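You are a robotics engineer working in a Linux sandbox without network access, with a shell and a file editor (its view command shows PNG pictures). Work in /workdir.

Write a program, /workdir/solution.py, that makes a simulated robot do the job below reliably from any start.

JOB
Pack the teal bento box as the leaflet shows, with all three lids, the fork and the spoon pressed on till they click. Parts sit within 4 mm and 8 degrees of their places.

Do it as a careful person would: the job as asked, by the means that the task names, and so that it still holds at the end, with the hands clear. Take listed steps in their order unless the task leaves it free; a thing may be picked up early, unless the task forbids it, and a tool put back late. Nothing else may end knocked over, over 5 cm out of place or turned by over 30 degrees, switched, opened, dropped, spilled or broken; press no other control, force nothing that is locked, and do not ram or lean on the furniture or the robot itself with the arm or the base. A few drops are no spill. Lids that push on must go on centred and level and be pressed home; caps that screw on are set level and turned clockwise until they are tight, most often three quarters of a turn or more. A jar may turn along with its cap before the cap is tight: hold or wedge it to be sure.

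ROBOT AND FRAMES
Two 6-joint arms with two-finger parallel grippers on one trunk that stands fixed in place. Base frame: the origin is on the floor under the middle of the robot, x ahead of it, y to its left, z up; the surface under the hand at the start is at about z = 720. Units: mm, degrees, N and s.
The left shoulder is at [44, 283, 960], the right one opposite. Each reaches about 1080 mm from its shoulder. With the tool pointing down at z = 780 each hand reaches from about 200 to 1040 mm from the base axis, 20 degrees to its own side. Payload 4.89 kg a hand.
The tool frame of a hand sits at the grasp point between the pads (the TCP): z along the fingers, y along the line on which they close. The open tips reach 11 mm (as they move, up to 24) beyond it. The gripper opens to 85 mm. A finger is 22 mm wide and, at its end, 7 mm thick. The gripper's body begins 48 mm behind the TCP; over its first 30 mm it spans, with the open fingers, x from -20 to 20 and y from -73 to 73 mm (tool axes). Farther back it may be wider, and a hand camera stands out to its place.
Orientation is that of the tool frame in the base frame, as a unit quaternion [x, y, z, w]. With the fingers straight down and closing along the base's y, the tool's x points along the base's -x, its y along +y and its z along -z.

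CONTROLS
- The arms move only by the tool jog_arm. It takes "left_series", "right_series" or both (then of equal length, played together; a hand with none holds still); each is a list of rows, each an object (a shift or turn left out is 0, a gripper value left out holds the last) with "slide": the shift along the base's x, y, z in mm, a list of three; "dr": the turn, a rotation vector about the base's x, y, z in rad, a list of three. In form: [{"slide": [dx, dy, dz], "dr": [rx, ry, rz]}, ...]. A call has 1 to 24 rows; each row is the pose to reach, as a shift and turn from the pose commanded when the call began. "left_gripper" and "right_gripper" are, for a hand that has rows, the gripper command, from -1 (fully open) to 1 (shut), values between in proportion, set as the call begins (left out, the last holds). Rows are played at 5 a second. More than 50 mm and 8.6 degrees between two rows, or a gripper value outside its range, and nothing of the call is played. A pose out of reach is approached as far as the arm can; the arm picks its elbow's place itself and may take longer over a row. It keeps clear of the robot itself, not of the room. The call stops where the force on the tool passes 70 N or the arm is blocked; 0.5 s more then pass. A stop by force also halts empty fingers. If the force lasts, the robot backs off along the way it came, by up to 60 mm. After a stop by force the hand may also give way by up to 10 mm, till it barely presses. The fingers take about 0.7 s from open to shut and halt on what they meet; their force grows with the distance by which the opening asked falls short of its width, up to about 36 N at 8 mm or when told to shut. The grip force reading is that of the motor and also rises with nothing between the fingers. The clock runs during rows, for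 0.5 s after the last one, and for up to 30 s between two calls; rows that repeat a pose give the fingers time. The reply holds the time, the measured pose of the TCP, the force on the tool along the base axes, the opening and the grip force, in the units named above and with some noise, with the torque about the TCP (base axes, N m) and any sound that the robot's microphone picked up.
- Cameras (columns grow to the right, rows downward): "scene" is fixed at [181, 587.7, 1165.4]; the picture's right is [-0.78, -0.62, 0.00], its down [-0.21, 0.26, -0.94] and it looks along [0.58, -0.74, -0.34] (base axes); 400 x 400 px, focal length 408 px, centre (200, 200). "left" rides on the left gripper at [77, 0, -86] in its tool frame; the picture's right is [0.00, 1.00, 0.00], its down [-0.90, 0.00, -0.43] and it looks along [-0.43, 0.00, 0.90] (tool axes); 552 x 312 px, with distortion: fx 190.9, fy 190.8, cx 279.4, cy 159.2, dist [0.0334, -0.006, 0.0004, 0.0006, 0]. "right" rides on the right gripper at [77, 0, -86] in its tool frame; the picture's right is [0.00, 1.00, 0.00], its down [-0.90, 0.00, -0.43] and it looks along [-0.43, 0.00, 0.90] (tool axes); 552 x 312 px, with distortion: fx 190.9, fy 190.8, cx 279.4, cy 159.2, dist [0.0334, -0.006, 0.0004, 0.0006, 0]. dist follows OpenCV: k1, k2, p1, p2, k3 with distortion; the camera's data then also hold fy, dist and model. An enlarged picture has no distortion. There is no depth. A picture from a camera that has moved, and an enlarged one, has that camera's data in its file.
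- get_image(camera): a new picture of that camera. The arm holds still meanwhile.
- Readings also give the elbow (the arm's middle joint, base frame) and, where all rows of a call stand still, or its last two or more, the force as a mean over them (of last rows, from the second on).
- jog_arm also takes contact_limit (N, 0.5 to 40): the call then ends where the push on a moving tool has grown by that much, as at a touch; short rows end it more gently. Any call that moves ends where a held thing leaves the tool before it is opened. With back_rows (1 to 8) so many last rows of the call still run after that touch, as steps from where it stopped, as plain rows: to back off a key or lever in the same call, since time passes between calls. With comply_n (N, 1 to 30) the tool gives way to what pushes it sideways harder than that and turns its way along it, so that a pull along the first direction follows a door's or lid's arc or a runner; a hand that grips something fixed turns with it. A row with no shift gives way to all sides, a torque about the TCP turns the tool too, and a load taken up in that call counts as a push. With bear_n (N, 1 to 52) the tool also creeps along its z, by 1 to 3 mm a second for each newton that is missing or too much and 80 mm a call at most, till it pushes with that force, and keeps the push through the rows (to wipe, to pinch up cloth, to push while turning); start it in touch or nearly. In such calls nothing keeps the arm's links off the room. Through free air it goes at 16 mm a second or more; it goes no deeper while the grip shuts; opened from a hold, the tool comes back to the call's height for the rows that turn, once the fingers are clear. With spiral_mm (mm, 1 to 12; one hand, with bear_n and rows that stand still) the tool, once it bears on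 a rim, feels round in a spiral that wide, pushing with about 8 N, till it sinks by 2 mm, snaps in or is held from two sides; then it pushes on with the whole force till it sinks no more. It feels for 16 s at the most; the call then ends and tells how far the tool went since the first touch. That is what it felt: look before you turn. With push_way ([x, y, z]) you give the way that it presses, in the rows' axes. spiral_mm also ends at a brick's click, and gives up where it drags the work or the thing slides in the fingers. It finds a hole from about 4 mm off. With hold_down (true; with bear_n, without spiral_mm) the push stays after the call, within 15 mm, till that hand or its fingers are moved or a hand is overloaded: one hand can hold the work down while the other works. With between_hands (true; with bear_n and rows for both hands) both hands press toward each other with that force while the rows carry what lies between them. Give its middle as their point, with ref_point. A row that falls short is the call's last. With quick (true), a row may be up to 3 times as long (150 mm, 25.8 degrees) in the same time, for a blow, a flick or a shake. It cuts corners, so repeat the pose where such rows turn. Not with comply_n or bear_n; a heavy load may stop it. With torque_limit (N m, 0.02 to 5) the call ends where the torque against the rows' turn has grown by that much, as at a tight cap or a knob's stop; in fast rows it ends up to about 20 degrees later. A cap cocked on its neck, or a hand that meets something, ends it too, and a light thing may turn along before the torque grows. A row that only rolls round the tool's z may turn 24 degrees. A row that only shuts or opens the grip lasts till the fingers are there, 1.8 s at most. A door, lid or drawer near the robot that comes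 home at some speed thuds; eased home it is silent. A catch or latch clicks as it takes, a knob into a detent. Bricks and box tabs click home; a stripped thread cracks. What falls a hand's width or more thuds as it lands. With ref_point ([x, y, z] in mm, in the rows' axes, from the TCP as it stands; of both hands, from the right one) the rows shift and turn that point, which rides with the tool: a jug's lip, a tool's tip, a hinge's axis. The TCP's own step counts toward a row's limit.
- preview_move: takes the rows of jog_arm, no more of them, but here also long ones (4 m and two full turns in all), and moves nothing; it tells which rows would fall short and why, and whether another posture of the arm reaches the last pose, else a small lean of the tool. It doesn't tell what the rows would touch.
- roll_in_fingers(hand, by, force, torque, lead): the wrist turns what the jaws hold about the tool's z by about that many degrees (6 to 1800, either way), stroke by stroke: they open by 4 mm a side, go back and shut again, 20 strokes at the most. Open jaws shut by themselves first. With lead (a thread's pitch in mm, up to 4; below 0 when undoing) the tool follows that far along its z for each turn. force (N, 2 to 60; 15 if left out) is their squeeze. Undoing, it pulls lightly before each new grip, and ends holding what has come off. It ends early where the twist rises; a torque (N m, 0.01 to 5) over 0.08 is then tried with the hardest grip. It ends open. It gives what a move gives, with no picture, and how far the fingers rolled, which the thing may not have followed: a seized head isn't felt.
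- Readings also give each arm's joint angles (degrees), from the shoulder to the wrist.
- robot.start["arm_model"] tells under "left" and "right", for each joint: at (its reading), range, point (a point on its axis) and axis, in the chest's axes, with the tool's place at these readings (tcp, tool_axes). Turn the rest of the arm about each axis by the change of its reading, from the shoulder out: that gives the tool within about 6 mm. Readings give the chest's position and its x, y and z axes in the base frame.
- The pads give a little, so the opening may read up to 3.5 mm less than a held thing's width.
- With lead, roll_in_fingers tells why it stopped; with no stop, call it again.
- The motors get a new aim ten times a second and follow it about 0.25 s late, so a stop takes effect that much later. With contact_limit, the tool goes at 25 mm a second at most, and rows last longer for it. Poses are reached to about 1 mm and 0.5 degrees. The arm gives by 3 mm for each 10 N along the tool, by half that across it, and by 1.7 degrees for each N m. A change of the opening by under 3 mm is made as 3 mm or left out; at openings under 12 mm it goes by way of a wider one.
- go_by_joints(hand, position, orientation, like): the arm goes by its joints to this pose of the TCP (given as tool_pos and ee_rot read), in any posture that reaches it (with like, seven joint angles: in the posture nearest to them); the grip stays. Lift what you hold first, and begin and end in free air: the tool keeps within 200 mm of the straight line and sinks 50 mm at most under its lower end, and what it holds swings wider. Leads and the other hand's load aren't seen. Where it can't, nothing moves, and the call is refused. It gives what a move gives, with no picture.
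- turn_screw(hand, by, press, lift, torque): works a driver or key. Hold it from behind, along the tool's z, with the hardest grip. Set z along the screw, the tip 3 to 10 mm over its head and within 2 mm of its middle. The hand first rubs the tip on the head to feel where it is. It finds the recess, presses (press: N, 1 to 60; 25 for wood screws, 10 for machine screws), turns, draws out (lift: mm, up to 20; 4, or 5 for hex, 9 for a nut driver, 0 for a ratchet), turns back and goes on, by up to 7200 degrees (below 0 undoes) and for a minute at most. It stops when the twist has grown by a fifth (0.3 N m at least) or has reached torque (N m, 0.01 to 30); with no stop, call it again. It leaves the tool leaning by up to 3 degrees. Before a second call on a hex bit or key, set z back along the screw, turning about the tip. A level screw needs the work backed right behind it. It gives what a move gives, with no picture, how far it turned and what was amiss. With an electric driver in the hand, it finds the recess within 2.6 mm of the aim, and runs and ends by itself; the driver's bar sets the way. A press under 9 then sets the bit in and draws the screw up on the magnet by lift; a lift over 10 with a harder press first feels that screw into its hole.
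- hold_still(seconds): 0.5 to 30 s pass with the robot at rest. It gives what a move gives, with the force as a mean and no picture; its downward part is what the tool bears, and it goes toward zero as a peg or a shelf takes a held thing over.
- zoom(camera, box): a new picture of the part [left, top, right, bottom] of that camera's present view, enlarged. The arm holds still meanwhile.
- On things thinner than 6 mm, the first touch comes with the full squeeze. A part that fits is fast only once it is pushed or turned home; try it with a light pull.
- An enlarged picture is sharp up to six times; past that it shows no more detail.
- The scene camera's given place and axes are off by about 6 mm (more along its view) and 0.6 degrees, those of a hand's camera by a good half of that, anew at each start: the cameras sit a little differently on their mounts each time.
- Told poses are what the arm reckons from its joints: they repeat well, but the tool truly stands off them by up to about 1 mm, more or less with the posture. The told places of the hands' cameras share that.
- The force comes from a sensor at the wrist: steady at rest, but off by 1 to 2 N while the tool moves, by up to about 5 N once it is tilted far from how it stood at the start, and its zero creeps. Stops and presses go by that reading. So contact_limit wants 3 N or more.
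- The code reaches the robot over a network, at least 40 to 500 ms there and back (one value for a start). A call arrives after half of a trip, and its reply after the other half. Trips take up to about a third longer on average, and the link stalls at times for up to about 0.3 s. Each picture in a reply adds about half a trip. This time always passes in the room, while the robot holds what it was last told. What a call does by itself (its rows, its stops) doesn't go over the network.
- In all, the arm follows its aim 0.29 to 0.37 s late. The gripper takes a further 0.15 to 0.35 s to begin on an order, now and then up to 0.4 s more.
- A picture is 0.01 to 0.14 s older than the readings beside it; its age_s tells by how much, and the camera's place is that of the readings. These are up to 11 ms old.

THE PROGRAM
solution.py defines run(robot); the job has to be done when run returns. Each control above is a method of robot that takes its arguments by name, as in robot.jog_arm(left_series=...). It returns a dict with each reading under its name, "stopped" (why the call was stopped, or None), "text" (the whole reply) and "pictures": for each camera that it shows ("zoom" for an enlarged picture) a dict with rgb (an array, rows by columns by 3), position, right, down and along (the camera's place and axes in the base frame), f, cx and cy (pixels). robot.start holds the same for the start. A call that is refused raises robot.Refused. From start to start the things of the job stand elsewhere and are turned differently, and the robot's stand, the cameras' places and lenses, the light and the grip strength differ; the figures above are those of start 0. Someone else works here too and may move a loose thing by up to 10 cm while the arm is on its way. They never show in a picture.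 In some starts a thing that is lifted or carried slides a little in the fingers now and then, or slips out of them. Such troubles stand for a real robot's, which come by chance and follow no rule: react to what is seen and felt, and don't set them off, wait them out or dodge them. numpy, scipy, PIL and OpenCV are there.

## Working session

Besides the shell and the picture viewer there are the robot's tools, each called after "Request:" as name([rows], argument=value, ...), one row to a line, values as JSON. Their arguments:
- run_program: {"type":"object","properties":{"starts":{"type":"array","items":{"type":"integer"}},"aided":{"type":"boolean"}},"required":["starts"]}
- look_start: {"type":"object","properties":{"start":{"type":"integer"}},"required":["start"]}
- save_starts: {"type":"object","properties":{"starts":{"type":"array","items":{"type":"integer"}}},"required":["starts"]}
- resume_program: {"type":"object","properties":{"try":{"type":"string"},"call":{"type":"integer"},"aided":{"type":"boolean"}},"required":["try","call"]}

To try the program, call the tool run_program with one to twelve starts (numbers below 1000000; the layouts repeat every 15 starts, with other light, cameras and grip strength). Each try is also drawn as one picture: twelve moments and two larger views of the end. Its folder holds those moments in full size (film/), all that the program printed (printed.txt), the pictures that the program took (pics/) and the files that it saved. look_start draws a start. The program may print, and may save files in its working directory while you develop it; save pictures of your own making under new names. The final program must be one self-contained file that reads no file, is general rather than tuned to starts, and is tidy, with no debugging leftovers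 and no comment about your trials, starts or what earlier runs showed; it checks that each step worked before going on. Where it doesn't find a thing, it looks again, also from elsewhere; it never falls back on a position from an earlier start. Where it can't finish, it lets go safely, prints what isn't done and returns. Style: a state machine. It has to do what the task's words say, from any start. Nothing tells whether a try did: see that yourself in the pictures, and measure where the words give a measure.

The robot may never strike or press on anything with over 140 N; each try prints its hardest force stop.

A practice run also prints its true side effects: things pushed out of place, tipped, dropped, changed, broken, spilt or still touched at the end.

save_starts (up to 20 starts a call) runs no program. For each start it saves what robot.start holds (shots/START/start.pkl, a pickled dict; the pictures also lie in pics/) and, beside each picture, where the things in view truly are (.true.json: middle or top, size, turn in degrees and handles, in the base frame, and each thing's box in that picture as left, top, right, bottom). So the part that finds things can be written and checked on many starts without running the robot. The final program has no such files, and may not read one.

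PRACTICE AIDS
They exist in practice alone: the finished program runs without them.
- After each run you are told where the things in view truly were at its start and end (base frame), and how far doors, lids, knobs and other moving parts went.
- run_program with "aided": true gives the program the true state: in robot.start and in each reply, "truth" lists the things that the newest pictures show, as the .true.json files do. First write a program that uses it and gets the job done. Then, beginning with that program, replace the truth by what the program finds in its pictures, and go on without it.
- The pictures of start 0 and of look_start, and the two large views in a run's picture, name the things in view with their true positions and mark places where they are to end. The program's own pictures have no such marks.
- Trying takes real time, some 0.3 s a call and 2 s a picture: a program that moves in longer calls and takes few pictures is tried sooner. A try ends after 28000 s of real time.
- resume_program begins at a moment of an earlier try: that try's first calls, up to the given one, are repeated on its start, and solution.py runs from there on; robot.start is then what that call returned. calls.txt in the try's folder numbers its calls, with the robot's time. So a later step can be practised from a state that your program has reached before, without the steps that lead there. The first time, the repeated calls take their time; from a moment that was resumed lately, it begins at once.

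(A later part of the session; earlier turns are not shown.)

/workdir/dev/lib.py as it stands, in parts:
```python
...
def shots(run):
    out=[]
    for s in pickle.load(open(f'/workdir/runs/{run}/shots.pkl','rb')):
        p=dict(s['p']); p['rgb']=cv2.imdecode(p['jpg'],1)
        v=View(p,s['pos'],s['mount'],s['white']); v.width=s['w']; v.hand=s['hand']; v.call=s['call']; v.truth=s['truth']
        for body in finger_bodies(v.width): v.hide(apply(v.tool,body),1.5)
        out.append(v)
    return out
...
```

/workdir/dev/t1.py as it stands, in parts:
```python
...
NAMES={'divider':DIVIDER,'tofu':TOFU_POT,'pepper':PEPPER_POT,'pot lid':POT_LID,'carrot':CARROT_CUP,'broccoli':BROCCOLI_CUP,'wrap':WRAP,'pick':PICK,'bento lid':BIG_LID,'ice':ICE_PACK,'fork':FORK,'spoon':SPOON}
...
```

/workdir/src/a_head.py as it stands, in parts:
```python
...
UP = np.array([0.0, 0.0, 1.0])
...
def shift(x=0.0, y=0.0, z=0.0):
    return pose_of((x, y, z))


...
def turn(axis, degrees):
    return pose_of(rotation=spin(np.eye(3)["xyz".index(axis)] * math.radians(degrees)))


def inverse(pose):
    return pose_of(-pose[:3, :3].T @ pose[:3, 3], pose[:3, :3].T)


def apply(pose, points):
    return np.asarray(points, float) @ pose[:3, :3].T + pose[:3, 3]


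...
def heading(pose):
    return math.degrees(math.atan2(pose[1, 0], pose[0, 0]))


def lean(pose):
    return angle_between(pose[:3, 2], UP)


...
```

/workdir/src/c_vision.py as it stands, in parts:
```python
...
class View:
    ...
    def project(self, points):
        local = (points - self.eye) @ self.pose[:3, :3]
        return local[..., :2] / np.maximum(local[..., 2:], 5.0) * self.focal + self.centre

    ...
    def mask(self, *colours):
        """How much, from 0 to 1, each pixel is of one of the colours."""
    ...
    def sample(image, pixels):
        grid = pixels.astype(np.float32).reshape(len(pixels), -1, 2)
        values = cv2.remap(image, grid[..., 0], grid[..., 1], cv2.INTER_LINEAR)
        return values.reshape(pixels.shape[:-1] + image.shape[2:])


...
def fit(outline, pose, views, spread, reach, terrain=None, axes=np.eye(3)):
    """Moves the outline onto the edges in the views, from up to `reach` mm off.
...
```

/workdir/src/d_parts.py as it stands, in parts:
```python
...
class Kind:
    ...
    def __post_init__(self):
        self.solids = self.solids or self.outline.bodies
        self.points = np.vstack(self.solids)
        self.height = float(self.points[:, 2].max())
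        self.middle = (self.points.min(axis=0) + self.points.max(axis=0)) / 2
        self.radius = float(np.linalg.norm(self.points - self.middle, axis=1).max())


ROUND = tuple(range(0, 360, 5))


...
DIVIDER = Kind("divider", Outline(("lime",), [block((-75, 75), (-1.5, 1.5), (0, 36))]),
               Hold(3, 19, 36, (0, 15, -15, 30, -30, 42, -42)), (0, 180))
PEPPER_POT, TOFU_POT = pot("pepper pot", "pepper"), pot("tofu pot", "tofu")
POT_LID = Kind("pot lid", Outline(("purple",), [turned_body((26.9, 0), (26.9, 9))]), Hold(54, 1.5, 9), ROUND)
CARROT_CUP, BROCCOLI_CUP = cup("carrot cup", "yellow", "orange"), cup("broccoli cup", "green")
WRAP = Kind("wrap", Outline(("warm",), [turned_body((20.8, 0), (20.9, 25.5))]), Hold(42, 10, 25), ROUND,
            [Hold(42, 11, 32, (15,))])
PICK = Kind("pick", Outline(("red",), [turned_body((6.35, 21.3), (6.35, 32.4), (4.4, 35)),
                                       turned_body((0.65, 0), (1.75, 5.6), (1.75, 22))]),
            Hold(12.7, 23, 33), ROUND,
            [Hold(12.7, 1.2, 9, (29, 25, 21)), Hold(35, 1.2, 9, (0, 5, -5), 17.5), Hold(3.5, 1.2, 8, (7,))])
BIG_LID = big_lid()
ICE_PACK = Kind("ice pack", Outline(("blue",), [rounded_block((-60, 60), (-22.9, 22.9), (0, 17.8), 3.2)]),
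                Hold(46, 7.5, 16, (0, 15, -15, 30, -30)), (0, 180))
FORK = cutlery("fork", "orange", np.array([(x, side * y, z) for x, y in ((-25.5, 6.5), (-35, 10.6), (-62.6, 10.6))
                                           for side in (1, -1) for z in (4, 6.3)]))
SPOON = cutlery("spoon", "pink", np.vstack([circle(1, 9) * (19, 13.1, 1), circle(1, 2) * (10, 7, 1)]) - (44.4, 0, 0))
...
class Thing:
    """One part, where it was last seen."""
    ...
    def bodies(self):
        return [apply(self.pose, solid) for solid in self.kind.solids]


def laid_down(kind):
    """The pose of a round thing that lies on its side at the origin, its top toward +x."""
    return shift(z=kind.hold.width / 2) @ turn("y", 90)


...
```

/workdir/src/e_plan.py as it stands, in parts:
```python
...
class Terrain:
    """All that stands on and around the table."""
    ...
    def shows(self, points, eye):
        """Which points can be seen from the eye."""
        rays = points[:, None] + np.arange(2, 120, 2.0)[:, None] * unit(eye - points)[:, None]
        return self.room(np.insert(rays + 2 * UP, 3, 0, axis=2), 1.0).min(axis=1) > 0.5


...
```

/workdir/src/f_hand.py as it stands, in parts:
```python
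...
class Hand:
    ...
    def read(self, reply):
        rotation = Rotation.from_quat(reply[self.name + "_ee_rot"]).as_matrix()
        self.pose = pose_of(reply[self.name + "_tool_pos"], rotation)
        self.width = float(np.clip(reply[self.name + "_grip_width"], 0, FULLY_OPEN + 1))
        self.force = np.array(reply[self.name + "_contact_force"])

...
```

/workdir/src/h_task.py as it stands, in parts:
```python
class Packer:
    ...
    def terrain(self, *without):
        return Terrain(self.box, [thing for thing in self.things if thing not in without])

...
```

View /tmp/m.png

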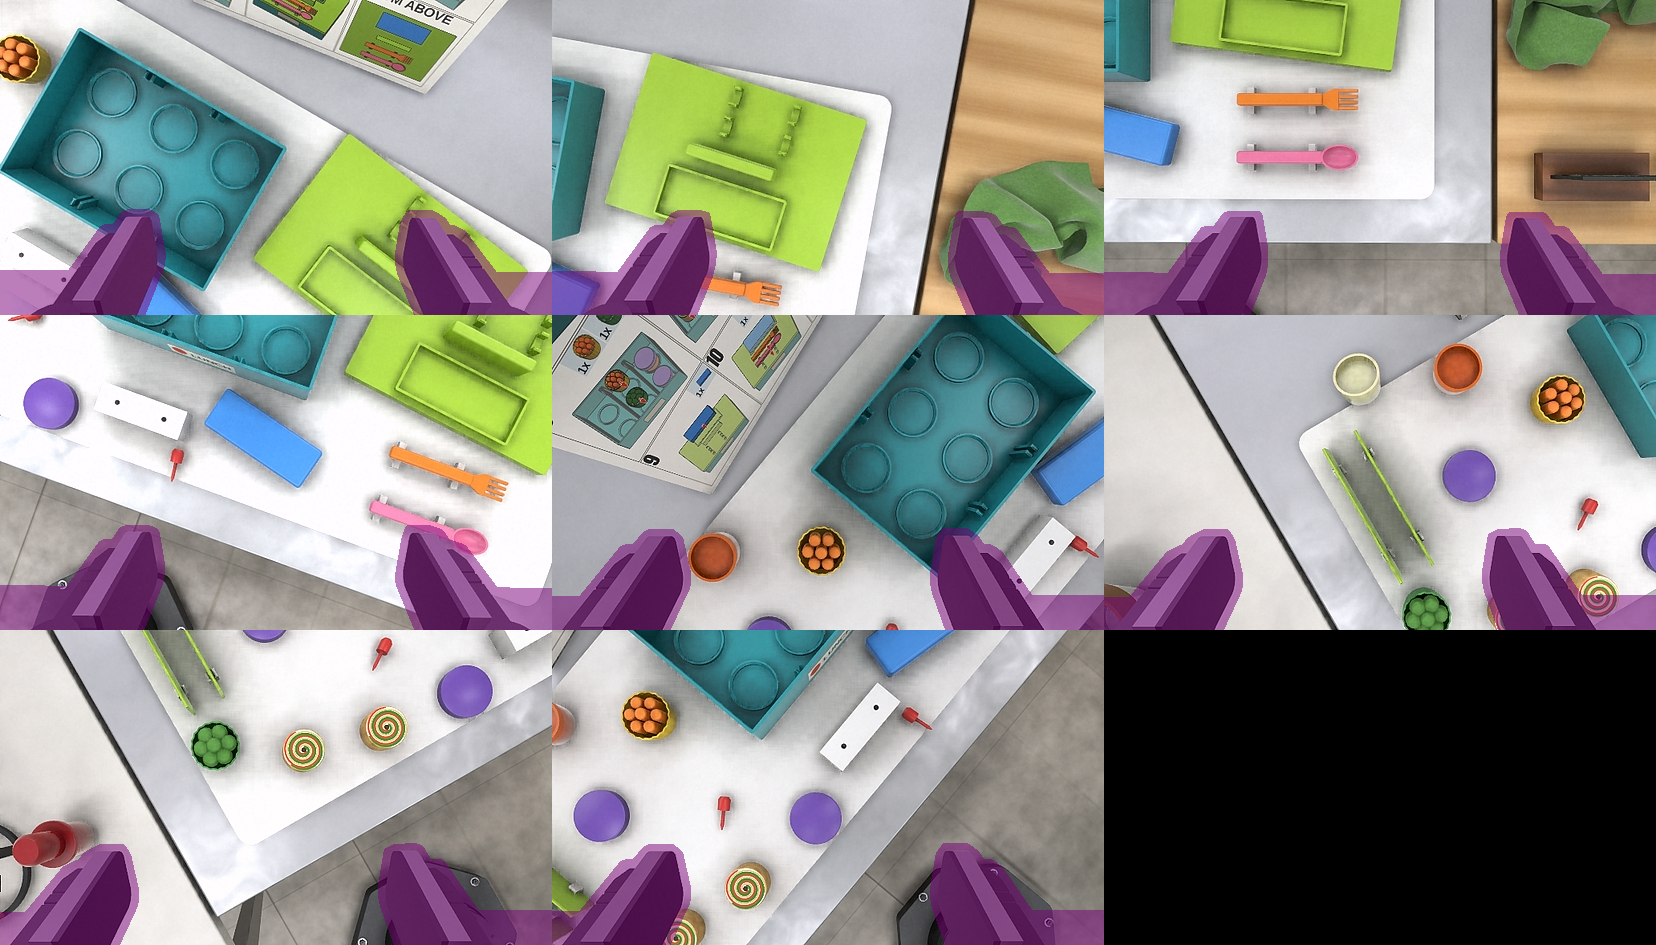

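```bash
cd /workdir && python - <<'E'
import re
s=open('src/g_find.py').read()
s+='''

CELL = 2.0
TABLE_MAP = np.stack(np.meshgrid(np.arange(-300, 260, CELL), np.arange(-510, 510, CELL), 0, indexing="ij"), -1)[:, :, 0]
LEAFLET = (TABLE_MAP[..., 0] > 185) & (np.abs(TABLE_MAP[..., 1]) < 250)


def top_map(views, box, colours, z):
    """How much of the colours the views show over each cell of the table, at height z above the board."""
    points = apply(box, TABLE_MAP + z * UP)
    total, weight = 0.0, 0.01
    for view in views:
        pixels = view.project(points)
        clear = view.sample(view.clear, pixels)
        total, weight = total + clear * view.sample(view.mask(*colours), pixels), weight + clear
    return total / weight


def footprint(bodies, shape, origin):
    """The cells that the bodies cover, seen from above, in a map that begins at `origin`."""
    cells = np.zeros(shape, np.uint8)
    for body in bodies:
        corners = np.round(16 * (body[:, :2] - origin)[:, ::-1] / CELL).astype(np.int32)
        cv2.fillConvexPoly(cells, cv2.convexHull(corners), 1, shift=4)
    return cells


@cache
def stencils(kind, lying):
    """The poses in which a thing may rest about the origin, each with a filter that answers to it."""
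    rest = (laid_down(kind) if lying else np.eye(4)) @ shift(*(-kind.middle * (1, 1, lying)))
    half = math.ceil(kind.radius / CELL) + 5
    found = []
    for about in range(0, 360 if lying else min(360 // len(kind.turns), 180), 15 if lying else 6):
        pose = turn("z", about) @ rest
        inside = footprint([apply(pose, body) for body in kind.outline.bodies], (2 * half + 1,) * 2, -half * CELL)
        ring = cv2.dilate(inside, np.ones((9, 9), np.uint8)) - inside
        found.append((pose, (inside / inside.sum() - 0.6 * ring / ring.sum()).astype(np.float32)))
    return found


def likely_poses(kind, lying, views, box, others):
    """The few poses on the table where the colours suit the kind best, apart from the other things."""
    poses, filters = zip(*stencils(kind, lying))
    height = np.mean([apply(poses[0], body)[:, 2].mean() for body in kind.outline.bodies])
    taken = footprint([apply(inverse(box), body) for thing in others for body in thing.bodies()],
                      LEAFLET.shape, TABLE_MAP[0, 0, :2])
    taken = (cv2.dilate(taken, np.ones((3, 3), np.uint8)) > 0) | LEAFLET
    colour = (top_map(views, box, kind.outline.colours, height) * ~taken).astype(np.float32)
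    scores = np.array([cv2.filter2D(colour, -1, one, borderType=cv2.BORDER_CONSTANT) for one in filters])
    best, found = scores.max(axis=0), []
    while len(found) < 5 and best.max() > 0.15:
        cell = np.unravel_index(np.argmax(best), best.shape)
        index = np.argmax(scores[:, cell[0], cell[1]])
        found.append(box @ shift(*TABLE_MAP[cell]) @ poses[index])
        covered = footprint([apply(shift(*TABLE_MAP[cell]) @ poses[index], kind.points)], best.shape, TABLE_MAP[0, 0, :2])
        best[cv2.dilate(covered, np.ones((13, 13), np.uint8)) > 0] = 0
    return found


def colour_share(kind, pose, views, colours, terrain):
    """The share of the thing's visible inside that has the colours, in the view that shows most of them."""
    points = apply(pose, kind.filling)
    shares = [0.0]
    for view in views:
        pixels = view.project(points)
        seen = (view.sample(view.clear, pixels)[:] > 0.99) & terrain.shows(points, view.eye)
        if seen.mean() > 0.3:
            shares.append(float(view.sample(view.mask(*colours), pixels)[seen].mean()))
    return max(shares)
'''
open('src/g_find.py','w').write(s)
s=open('src/d_parts.py').read()
s=s.replace('''        self.radius = float(np.linalg.norm(self.points - self.middle, axis=1).max())
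''','''        self.radius = float(np.linalg.norm(self.points - self.middle, axis=1).max())
        body = self.outline.bodies[0]
        spots = body[np.linspace(0, len(body) - 1, 24).astype(int)]
        self.filling = np.vstack([share * spots + (1 - share) * body.mean(axis=0) for share in (0.2, 0.4, 0.6, 0.8)])
''')
open('src/d_parts.py','w').write(s)
E
cat > dev/t4.py <<'E'
import sys,time; sys.path.insert(0,'/workdir/dev')
from lib import *
from t1 import NAMES
for run in sys.argv[1:]:
  V=shots(run); vs=[V[i] for i in (6,7,8,9,15,16,17,18)]
  T={}
  for v in V:
    for t in v.truth or []: T[(t['name'],tuple(t.get('centre',())))]=t
  f=[t for t in T.values() if 'fork' in t['name']][0]
  B=shift(f['centre'][0]+100,f['centre'][1]+276,729)
  things=[]
  for kind,n in ((BIG_LID,1),(ICE_PACK,1),(POT_LID,2),(SPOON,1),(CARROT_CUP,1),(BROCCOLI_CUP,1),(FORK,1),(PEPPER_POT,1),(TOFU_POT,1),(DIVIDER,2),(WRAP,2),(PICK,2)):
    t0=time.time(); ter=Terrain(B,things)
    tr=np.array([t['centre'] for t in T.values() if any(k is kind and nm in t['name'] for nm,k in NAMES.items())])
    res=[]
    for p in likely_poses(kind,kind is PICK,vs,B,things):
        near=[v for v in vs if v.sample(v.clear,v.project(apply(p,kind.filling))).mean()>0.3]
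        if not near: continue
        mid=apply(p,kind.middle)
        st=[p]+([shift(*mid)@turn('z',180)@shift(*-mid)@p] if len(kind.turns)==1 or kind is PICK else [])
        r=max((fit(kind.outline,q,near,(8,8,4,4,4,8),8,ter) for q in st),key=lambda r:r.match)
        c=apply(r.pose,kind.middle); e=(c-tr)[np.argmin(np.linalg.norm(c-tr,axis=1))]
        sh=[round(colour_share(kind,r.pose,near,cs,ter),2) for cs in ([kind.outline.colours]+([('green','lime'),('red','pepper')] if kind is WRAP else []))]
        res.append(r); print('  ',kind.name,len(near),'m %.2f sh %.2f'%(r.match,r.shown),sh,e.round(0),'lean %.0f hd %.0f'%(lean(r.pose),heading(r.pose)))
    things+=[Thing(kind,r.pose) for r in sorted(res,key=lambda r:-r.match)[:n]]
    print(kind.name,'%.1fs'%(time.time()-t0)) if time.time()-t0>1.5 else 0
E
python dev/t4.py 014_start0 014_start9 014_start14
```

```text
   big lid 4 m 0.77 sh 0.65 [1.0] [ 1.  0. -0.] lean 1 hd -97
   big lid 4 m 0.27 sh 0.57 [0.49] [ 17. 122.  -0.] lean 2 hd -98
   big lid 2 m 0.24 sh 0.79 [0.57] [ -14. -125.   -1.] lean 4 hd -97
   big lid 2 m 0.24 sh 0.58 [0.52] [104. -12.   6.] lean 4 hd -98
   big lid 3 m 0.46 sh 0.59 [1.0] [-98.  13.  -7.] lean 8 hd 83
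   ice pack 4 m 0.87 sh 0.63 [1.0] [1. 0. 0.] lean 3 hd 76
   ice pack 2 m 0.34 sh 1.00 [0.5] [-15. -61.  -2.] lean 1 hd 76
   ice pack 4 m 0.29 sh 0.65 [1.0] [46. 26.  3.] lean 3 hd 165
   ice pack 3 m 0.30 sh 0.81 [0.54] [17. 66. -0.] lean 3 hd 76
   ice pack 3 m 0.23 sh 0.82 [0.48] [-27.  45.  -0.] lean 1 hd 166
   pot lid 2 m 1.00 sh 1.00 [1.0] [ 1. -0. -1.] lean 2 hd 2
   pot lid 3 m 0.98 sh 1.00 [1.0] [ 1. -0. -0.] lean 0 hd -1
   spoon 2 m 0.99 sh 0.86 [1.0] [ 0.  0. -0.] lean 0 hd 90
   spoon 2 m 0.42 sh 0.96 [0.66] [ 0. 71. -8.] lean 1 hd -90
   spoon 2 m 0.99 sh 0.86 [1.0] [0. 0. 0.] lean 2 hd 90
   spoon 3 m 0.99 sh 0.57 [1.0] [ 0.  0. -0.] lean 0 hd 90
   spoon 1 m 0.05 sh 1.00 [0.0] [-47. -37.  -7.] lean 0 hd 169
   carrot cup 4 m 0.97 sh 0.93 [0.96] [ 1. -0.  1.] lean 2 hd 0
   carrot cup 3 m 0.14 sh 0.97 [0.39] [-108. -483.   -1.] lean 0 hd -0
   carrot cup 2 m 0.16 sh 0.95 [0.15] [-105. -405.    1.] lean 0 hd 0
   carrot cup 1 m 0.09 sh 0.88 [0.32] [ 162. -668.    0.] lean 0 hd -0
   carrot cup 3 m 0.25 sh 0.58 [0.25] [-186.   69.   -7.] lean 1 hd 1
   broccoli cup 2 m 0.97 sh 0.84 [0.98] [ 1. -0. -1.] lean 2 hd 1
   broccoli cup 1 m 0.50 sh 0.45 [0.99] [  71. -907.    1.] lean 2 hd 0
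   fork 3 m 0.92 sh 0.86 [1.0] [0. 1. 0.] lean 0 hd 90
   fork 3 m 0.33 sh 0.71 [0.62] [ 2. 71. -8.] lean 1 hd -90
   fork 3 m 0.27 sh 0.86 [0.53] [ -6. -71.  -3.] lean 3 hd 83
   fork 3 m 0.93 sh 0.86 [1.0] [0. 1. 0.] lean 0 hd 90
   fork 3 m 0.92 sh 0.86 [1.0] [0. 1. 0.] lean 1 hd 90
   pepper pot 2 m 0.76 sh 0.94 [1.0] [ 1. -0.  1.] lean 1 hd -3
   tofu pot 1 m 0.62 sh 1.00 [1.0] [ 3. -0.  4.] lean 0 hd 1
   tofu pot 1 m 0.00 sh 0.00 [0.0] [  32. -169.    4.] lean 0 hd 0
   divider 2 m 0.96 sh 0.69 [0.95] [ 1.  1. -1.] lean 4 hd 0
   divider 3 m 0.96 sh 0.43 [0.92] [ 1.  0. -1.] lean 1 hd -0
   divider 2 m 0.56 sh 0.70 [0.93] [-86.   2.  -0.] lean 4 hd -1
   divider 1 m 0.32 sh 0.94 [0.34] [95.  1. -0.] lean 4 hd -0
   divider 2 m 0.41 sh 0.86 [0.35] [-89.   0.  -0.] lean 1 hd -0
   wrap 2 m 0.82 sh 0.61 [1.0, 0.2, 0.02] [ 1. -0. -0.] lean 0 hd -0
   wrap 3 m 0.84 sh 0.78 [1.0, 0.22, 0.04] [ 1.  0. -2.] lean 1 hd -3
   wrap 1 m 0.11 sh 0.74 [1.0, 0.0, 0.0] [ 386. -734.    0.] lean 0 hd -0
   wrap 1 m 0.11 sh 0.75 [1.0, 0.0, 0.0] [ -30. -735.    0.] lean 0 hd -0
   wrap 1 m 0.22 sh 0.75 [1.0, 0.07, 0.0] [ 200. -735.    0.] lean 0 hd -0
   pick 5 m 0.92 sh 0.77 [1.0] [1. 0. 0.] lean 89 hd -59
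   pick 3 m 0.91 sh 0.95 [1.0] [-0.  0.  1.] lean 90 hd 16
   big lid 2 m 0.90 sh 0.67 [1.0] [ 0. -1.  0.] lean 1 hd 147
   big lid 3 m 0.24 sh 0.61 [0.61] [-102.   70.    2.] lean 5 hd 146
   big lid 1 m 0.39 sh 0.61 [0.53] [105. -70.   0.] lean 1 hd 146
   big lid 2 m 0.15 sh 0.50 [0.84] [91. 62. -2.] lean 8 hd 57
   big lid 2 m 0.12 sh 0.56 [0.64] [ -30. -108.    1.] lean 1 hd -123
   ice pack 2 m 0.92 sh 1.00 [1.0] [-1.  1. -1.] lean 4 hd 82
   ice pack 3 m 0.26 sh 0.83 [0.5] [ 9. 67. -1.] lean 2 hd 82
   ice pack 2 m 0.28 sh 0.95 [0.38] [-43. -30.   2.] lean 1 hd 172
   ice pack 3 m 0.27 sh 0.77 [0.45] [-12. -75.  -3.] lean 2 hd 82
   ice pack 3 m 0.25 sh 0.68 [0.5] [42. 30.  1.] lean 0 hd 171
   pot lid 2 m 0.86 sh 0.61 [1.0] [-0. -0.  1.] lean 1 hd -2
   pot lid 2 m 0.77 sh 0.77 [1.0] [-0.  0.  3.] lean 0 hd -1
   spoon 2 m 0.95 sh 0.72 [1.0] [-0.  0. -4.] lean 2 hd 90
   spoon 2 m 0.95 sh 0.72 [1.0] [-0.  0. -3.] lean 2 hd 90
   spoon 1 m 0.97 sh 1.00 [1.0] [-0.  0. -4.] lean 2 hd 90
   spoon 2 m 0.40 sh 0.99 [0.63] [-0. 72. -7.] lean 0 hd -90
   spoon 3 m 0.03 sh 0.66 [0.0] [ 48. -47.  -8.] lean 0 hd 1
   carrot cup 4 m 0.88 sh 0.87 [0.99] [-0. -0. -0.] lean 3 hd 1
   carrot cup 2 m 0.18 sh 0.95 [0.39] [-100. -490.    0.] lean 2 hd 0
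   carrot cup 2 m 0.12 sh 0.96 [0.19] [ -97. -411.   -0.] lean 1 hd -0
   carrot cup 2 m 0.11 sh 0.79 [0.16] [ -96. -443.    0.] lean 1 hd -1
   carrot cup 1 m 0.18 sh 0.85 [0.37] [ 170. -674.    0.] lean 0 hd 1
   broccoli cup 2 m 0.95 sh 1.00 [1.0] [ 0. -0. -1.] lean 2 hd -0
   broccoli cup 2 m 0.49 sh 0.53 [0.99] [ -29. -805.    4.] lean 2 hd -1
   fork 2 m 0.97 sh 0.79 [1.0] [ 0. -0. -1.] lean 2 hd 90
   fork 4 m 0.29 sh 0.62 [0.72] [ 1. 66. -8.] lean 0 hd -90
   fork 2 m 0.95 sh 0.76 [1.0] [ 1.  1. -4.] lean 3 hd 91
   fork 2 m 0.31 sh 0.95 [0.25] [  85. -212.   -7.] lean 0 hd 3
   fork 1 m 0.27 sh 0.89 [0.25] [ 241. -213.   -8.] lean 0 hd 2
   pepper pot 3 m 0.68 sh 0.86 [1.0] [ 0. -0.  1.] lean 2 hd 2
   tofu pot 1 m 0.75 sh 1.00 [1.0] [-0. -0.  1.] lean 2 hd -0
   divider 2 m 0.88 sh 0.61 [0.89] [-2. -0.  0.] lean 1 hd -0
   divider 2 m 0.91 sh 0.63 [0.85] [-0.  1.  0.] lean 3 hd -0
   divider 2 m 0.26 sh 0.65 [0.5] [84. -0.  0.] lean 1 hd -0
   divider 3 m 0.36 sh 0.67 [1.0] [ -39. -646.   -0.] lean 0 hd 56
   divider 3 m 0.37 sh 0.64 [0.37] [-88.   0.  -0.] lean 1 hd -0
   wrap 3 m 0.87 sh 0.81 [1.0, 0.03, 0.02] [-1. -0. -1.] lean 3 hd -2
   wrap 4 m 0.87 sh 0.81 [1.0, 0.03, 0.05] [-1.  0. -0.] lean 2 hd -1
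   wrap 1 m 0.12 sh 0.85 [1.0, 0.0, 0.0] [ 315. -676.    1.] lean 0 hd 0
   wrap 1 m 0.25 sh 0.76 [1.0, 0.0, 0.0] [-155. -679.    0.] lean 1 hd -0
   wrap 1 m 0.09 sh 0.86 [1.0, 0.0, 0.0] [ 227. -680.    0.] lean 0 hd -0
   pick 3 m 0.93 sh 1.00 [1.0] [-1. -0. -0.] lean 89 hd 10
   pick 3 m 0.87 sh 0.95 [1.0] [-1.  0. -0.] lean 89 hd -7
   big lid 3 m 0.77 sh 0.60 [1.0] [-0. -0. -0.] lean 0 hd 90
   big lid 2 m 0.31 sh 0.54 [0.4] [   2. -126.    0.] lean 4 hd 90
   big lid 4 m 0.23 sh 0.56 [0.78] [  1. 123.   2.] lean 2 hd 90
   big lid 3 m 0.23 sh 0.50 [1.0] [91. 35. -1.] lean 1 hd 0
   big lid 3 m 0.16 sh 0.65 [0.79] [-96.   0.   1.] lean 1 hd 90
   ice pack 3 m 0.99 sh 0.73 [1.0] [-0. -0. -0.] lean 4 hd 136
   ice pack 3 m 0.29 sh 0.64 [0.38] [-1. 52. -1.] lean 2 hd 46
   ice pack 3 m 0.30 sh 0.74 [0.5] [ 45. -44.  -1.] lean 1 hd 136
   ice pack 2 m 0.29 sh 1.00 [0.5] [-51.  50.   1.] lean 1 hd 136
   ice pack 2 m 0.28 sh 1.00 [0.41] [  0. -52.   0.] lean 1 hd 46
   pot lid 2 m 0.95 sh 1.00 [1.0] [-0.  0. -0.] lean 4 hd 3
   pot lid 2 m 1.00 sh 0.61 [1.0] [-1.  1.  4.] lean 1 hd -3
   spoon 2 m 0.99 sh 0.86 [1.0] [ 0. -0. -1.] lean 0 hd 90
   spoon 2 m 0.97 sh 0.50 [1.0] [ 0.  0. -4.] lean 2 hd 90
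   spoon 2 m 0.44 sh 0.97 [0.73] [ 0. 68. -7.] lean 0 hd -90
   spoon 2 m 0.98 sh 0.86 [1.0] [ 0. -0. -1.] lean 2 hd 90
   spoon 2 m 0.04 sh 0.86 [0.29] [ 50. -44.  -7.] lean 0 hd -179
   carrot cup 4 m 0.89 sh 0.81 [0.99] [-0.  1.  0.] lean 2 hd 0
   carrot cup 2 m 0.18 sh 1.00 [0.38] [ -88. -512.   -0.] lean 1 hd 1
   carrot cup 2 m 0.17 sh 0.77 [0.13] [ -85. -432.    1.] lean 0 hd -0
   carrot cup 1 m 0.21 sh 0.82 [0.35] [ 180. -696.    0.] lean 1 hd 1
   carrot cup 3 m 0.34 sh 0.63 [0.29] [-95.  11.  -8.] lean 1 hd -3
   broccoli cup 2 m 0.90 sh 1.00 [1.0] [-0.  1. -0.] lean 3 hd -3
   broccoli cup 2 m 0.52 sh 0.52 [1.0] [ -29. -805.    3.] lean 3 hd -0
   fork 1 m 0.97 sh 0.95 [1.0] [ 1.  2. -6.] lean 2 hd 90
   fork 4 m 0.19 sh 0.55 [0.63] [ 2. 71. -9.] lean 1 hd -90
   fork 2 m 0.96 sh 0.61 [1.0] [ 1.  0. -4.] lean 4 hd 91
   fork 2 m 0.20 sh 0.97 [0.5] [  5. -74.  -1.] lean 3 hd 95
   fork 3 m 0.95 sh 0.55 [1.0] [ 0. -0.  1.] lean 2 hd 90
   pepper pot 3 m 0.70 sh 1.00 [1.0] [-0.  0.  1.] lean 0 hd 0
   tofu pot 2 m 0.53 sh 0.83 [1.0] [1. 1. 0.] lean 1 hd -0
   divider 1 m 0.00 sh 0.02 [0.0] [ 162. -540.    0.] lean 0 hd 90
   divider 3 m 0.75 sh 0.44 [0.81] [-1.  1. -0.] lean 1 hd -0
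   divider 2 m 0.82 sh 0.64 [0.78] [-1.  2.  0.] lean 3 hd -0
   divider 1 m 0.00 sh 0.00 [0.0] [ 154. -446.    0.] lean 0 hd 84
   divider 1 m 0.00 sh 0.02 [0.0] [ 146. -536.    0.] lean 0 hd 84
   wrap 2 m 0.83 sh 0.80 [1.0, 0.02, 0.01] [-1.  1.  0.] lean 1 hd -3
   wrap 3 m 0.95 sh 0.84 [1.0, 0.02, 0.02] [-1. -0. -0.] lean 2 hd 0
   wrap 1 m 0.12 sh 0.85 [1.0, 0.0, 0.0] [ 330. -702.   -0.] lean 0 hd 0
   wrap 1 m 0.33 sh 0.73 [1.0, 0.0, 0.0] [-134. -705.    0.] lean 1 hd -0
   wrap 1 m 0.11 sh 0.75 [1.0, 0.0, 0.0] [ -48. -704.    0.] lean 0 hd -0
   pick 2 m 0.84 sh 1.00 [1.0] [-1. -1.  0.] lean 90 hd 97
   pick 2 m 0.76 sh 1.00 [0.99] [1. 1. 5.] lean 91 hd 104
   pick 1 m 0.00 sh 0.00 [0.0] [  57. -205.    0.] lean 90 hd 90
   pick 1 m 0.00 sh 0.00 [0.0] [  75. -103.    0.] lean 90 hd -90
```

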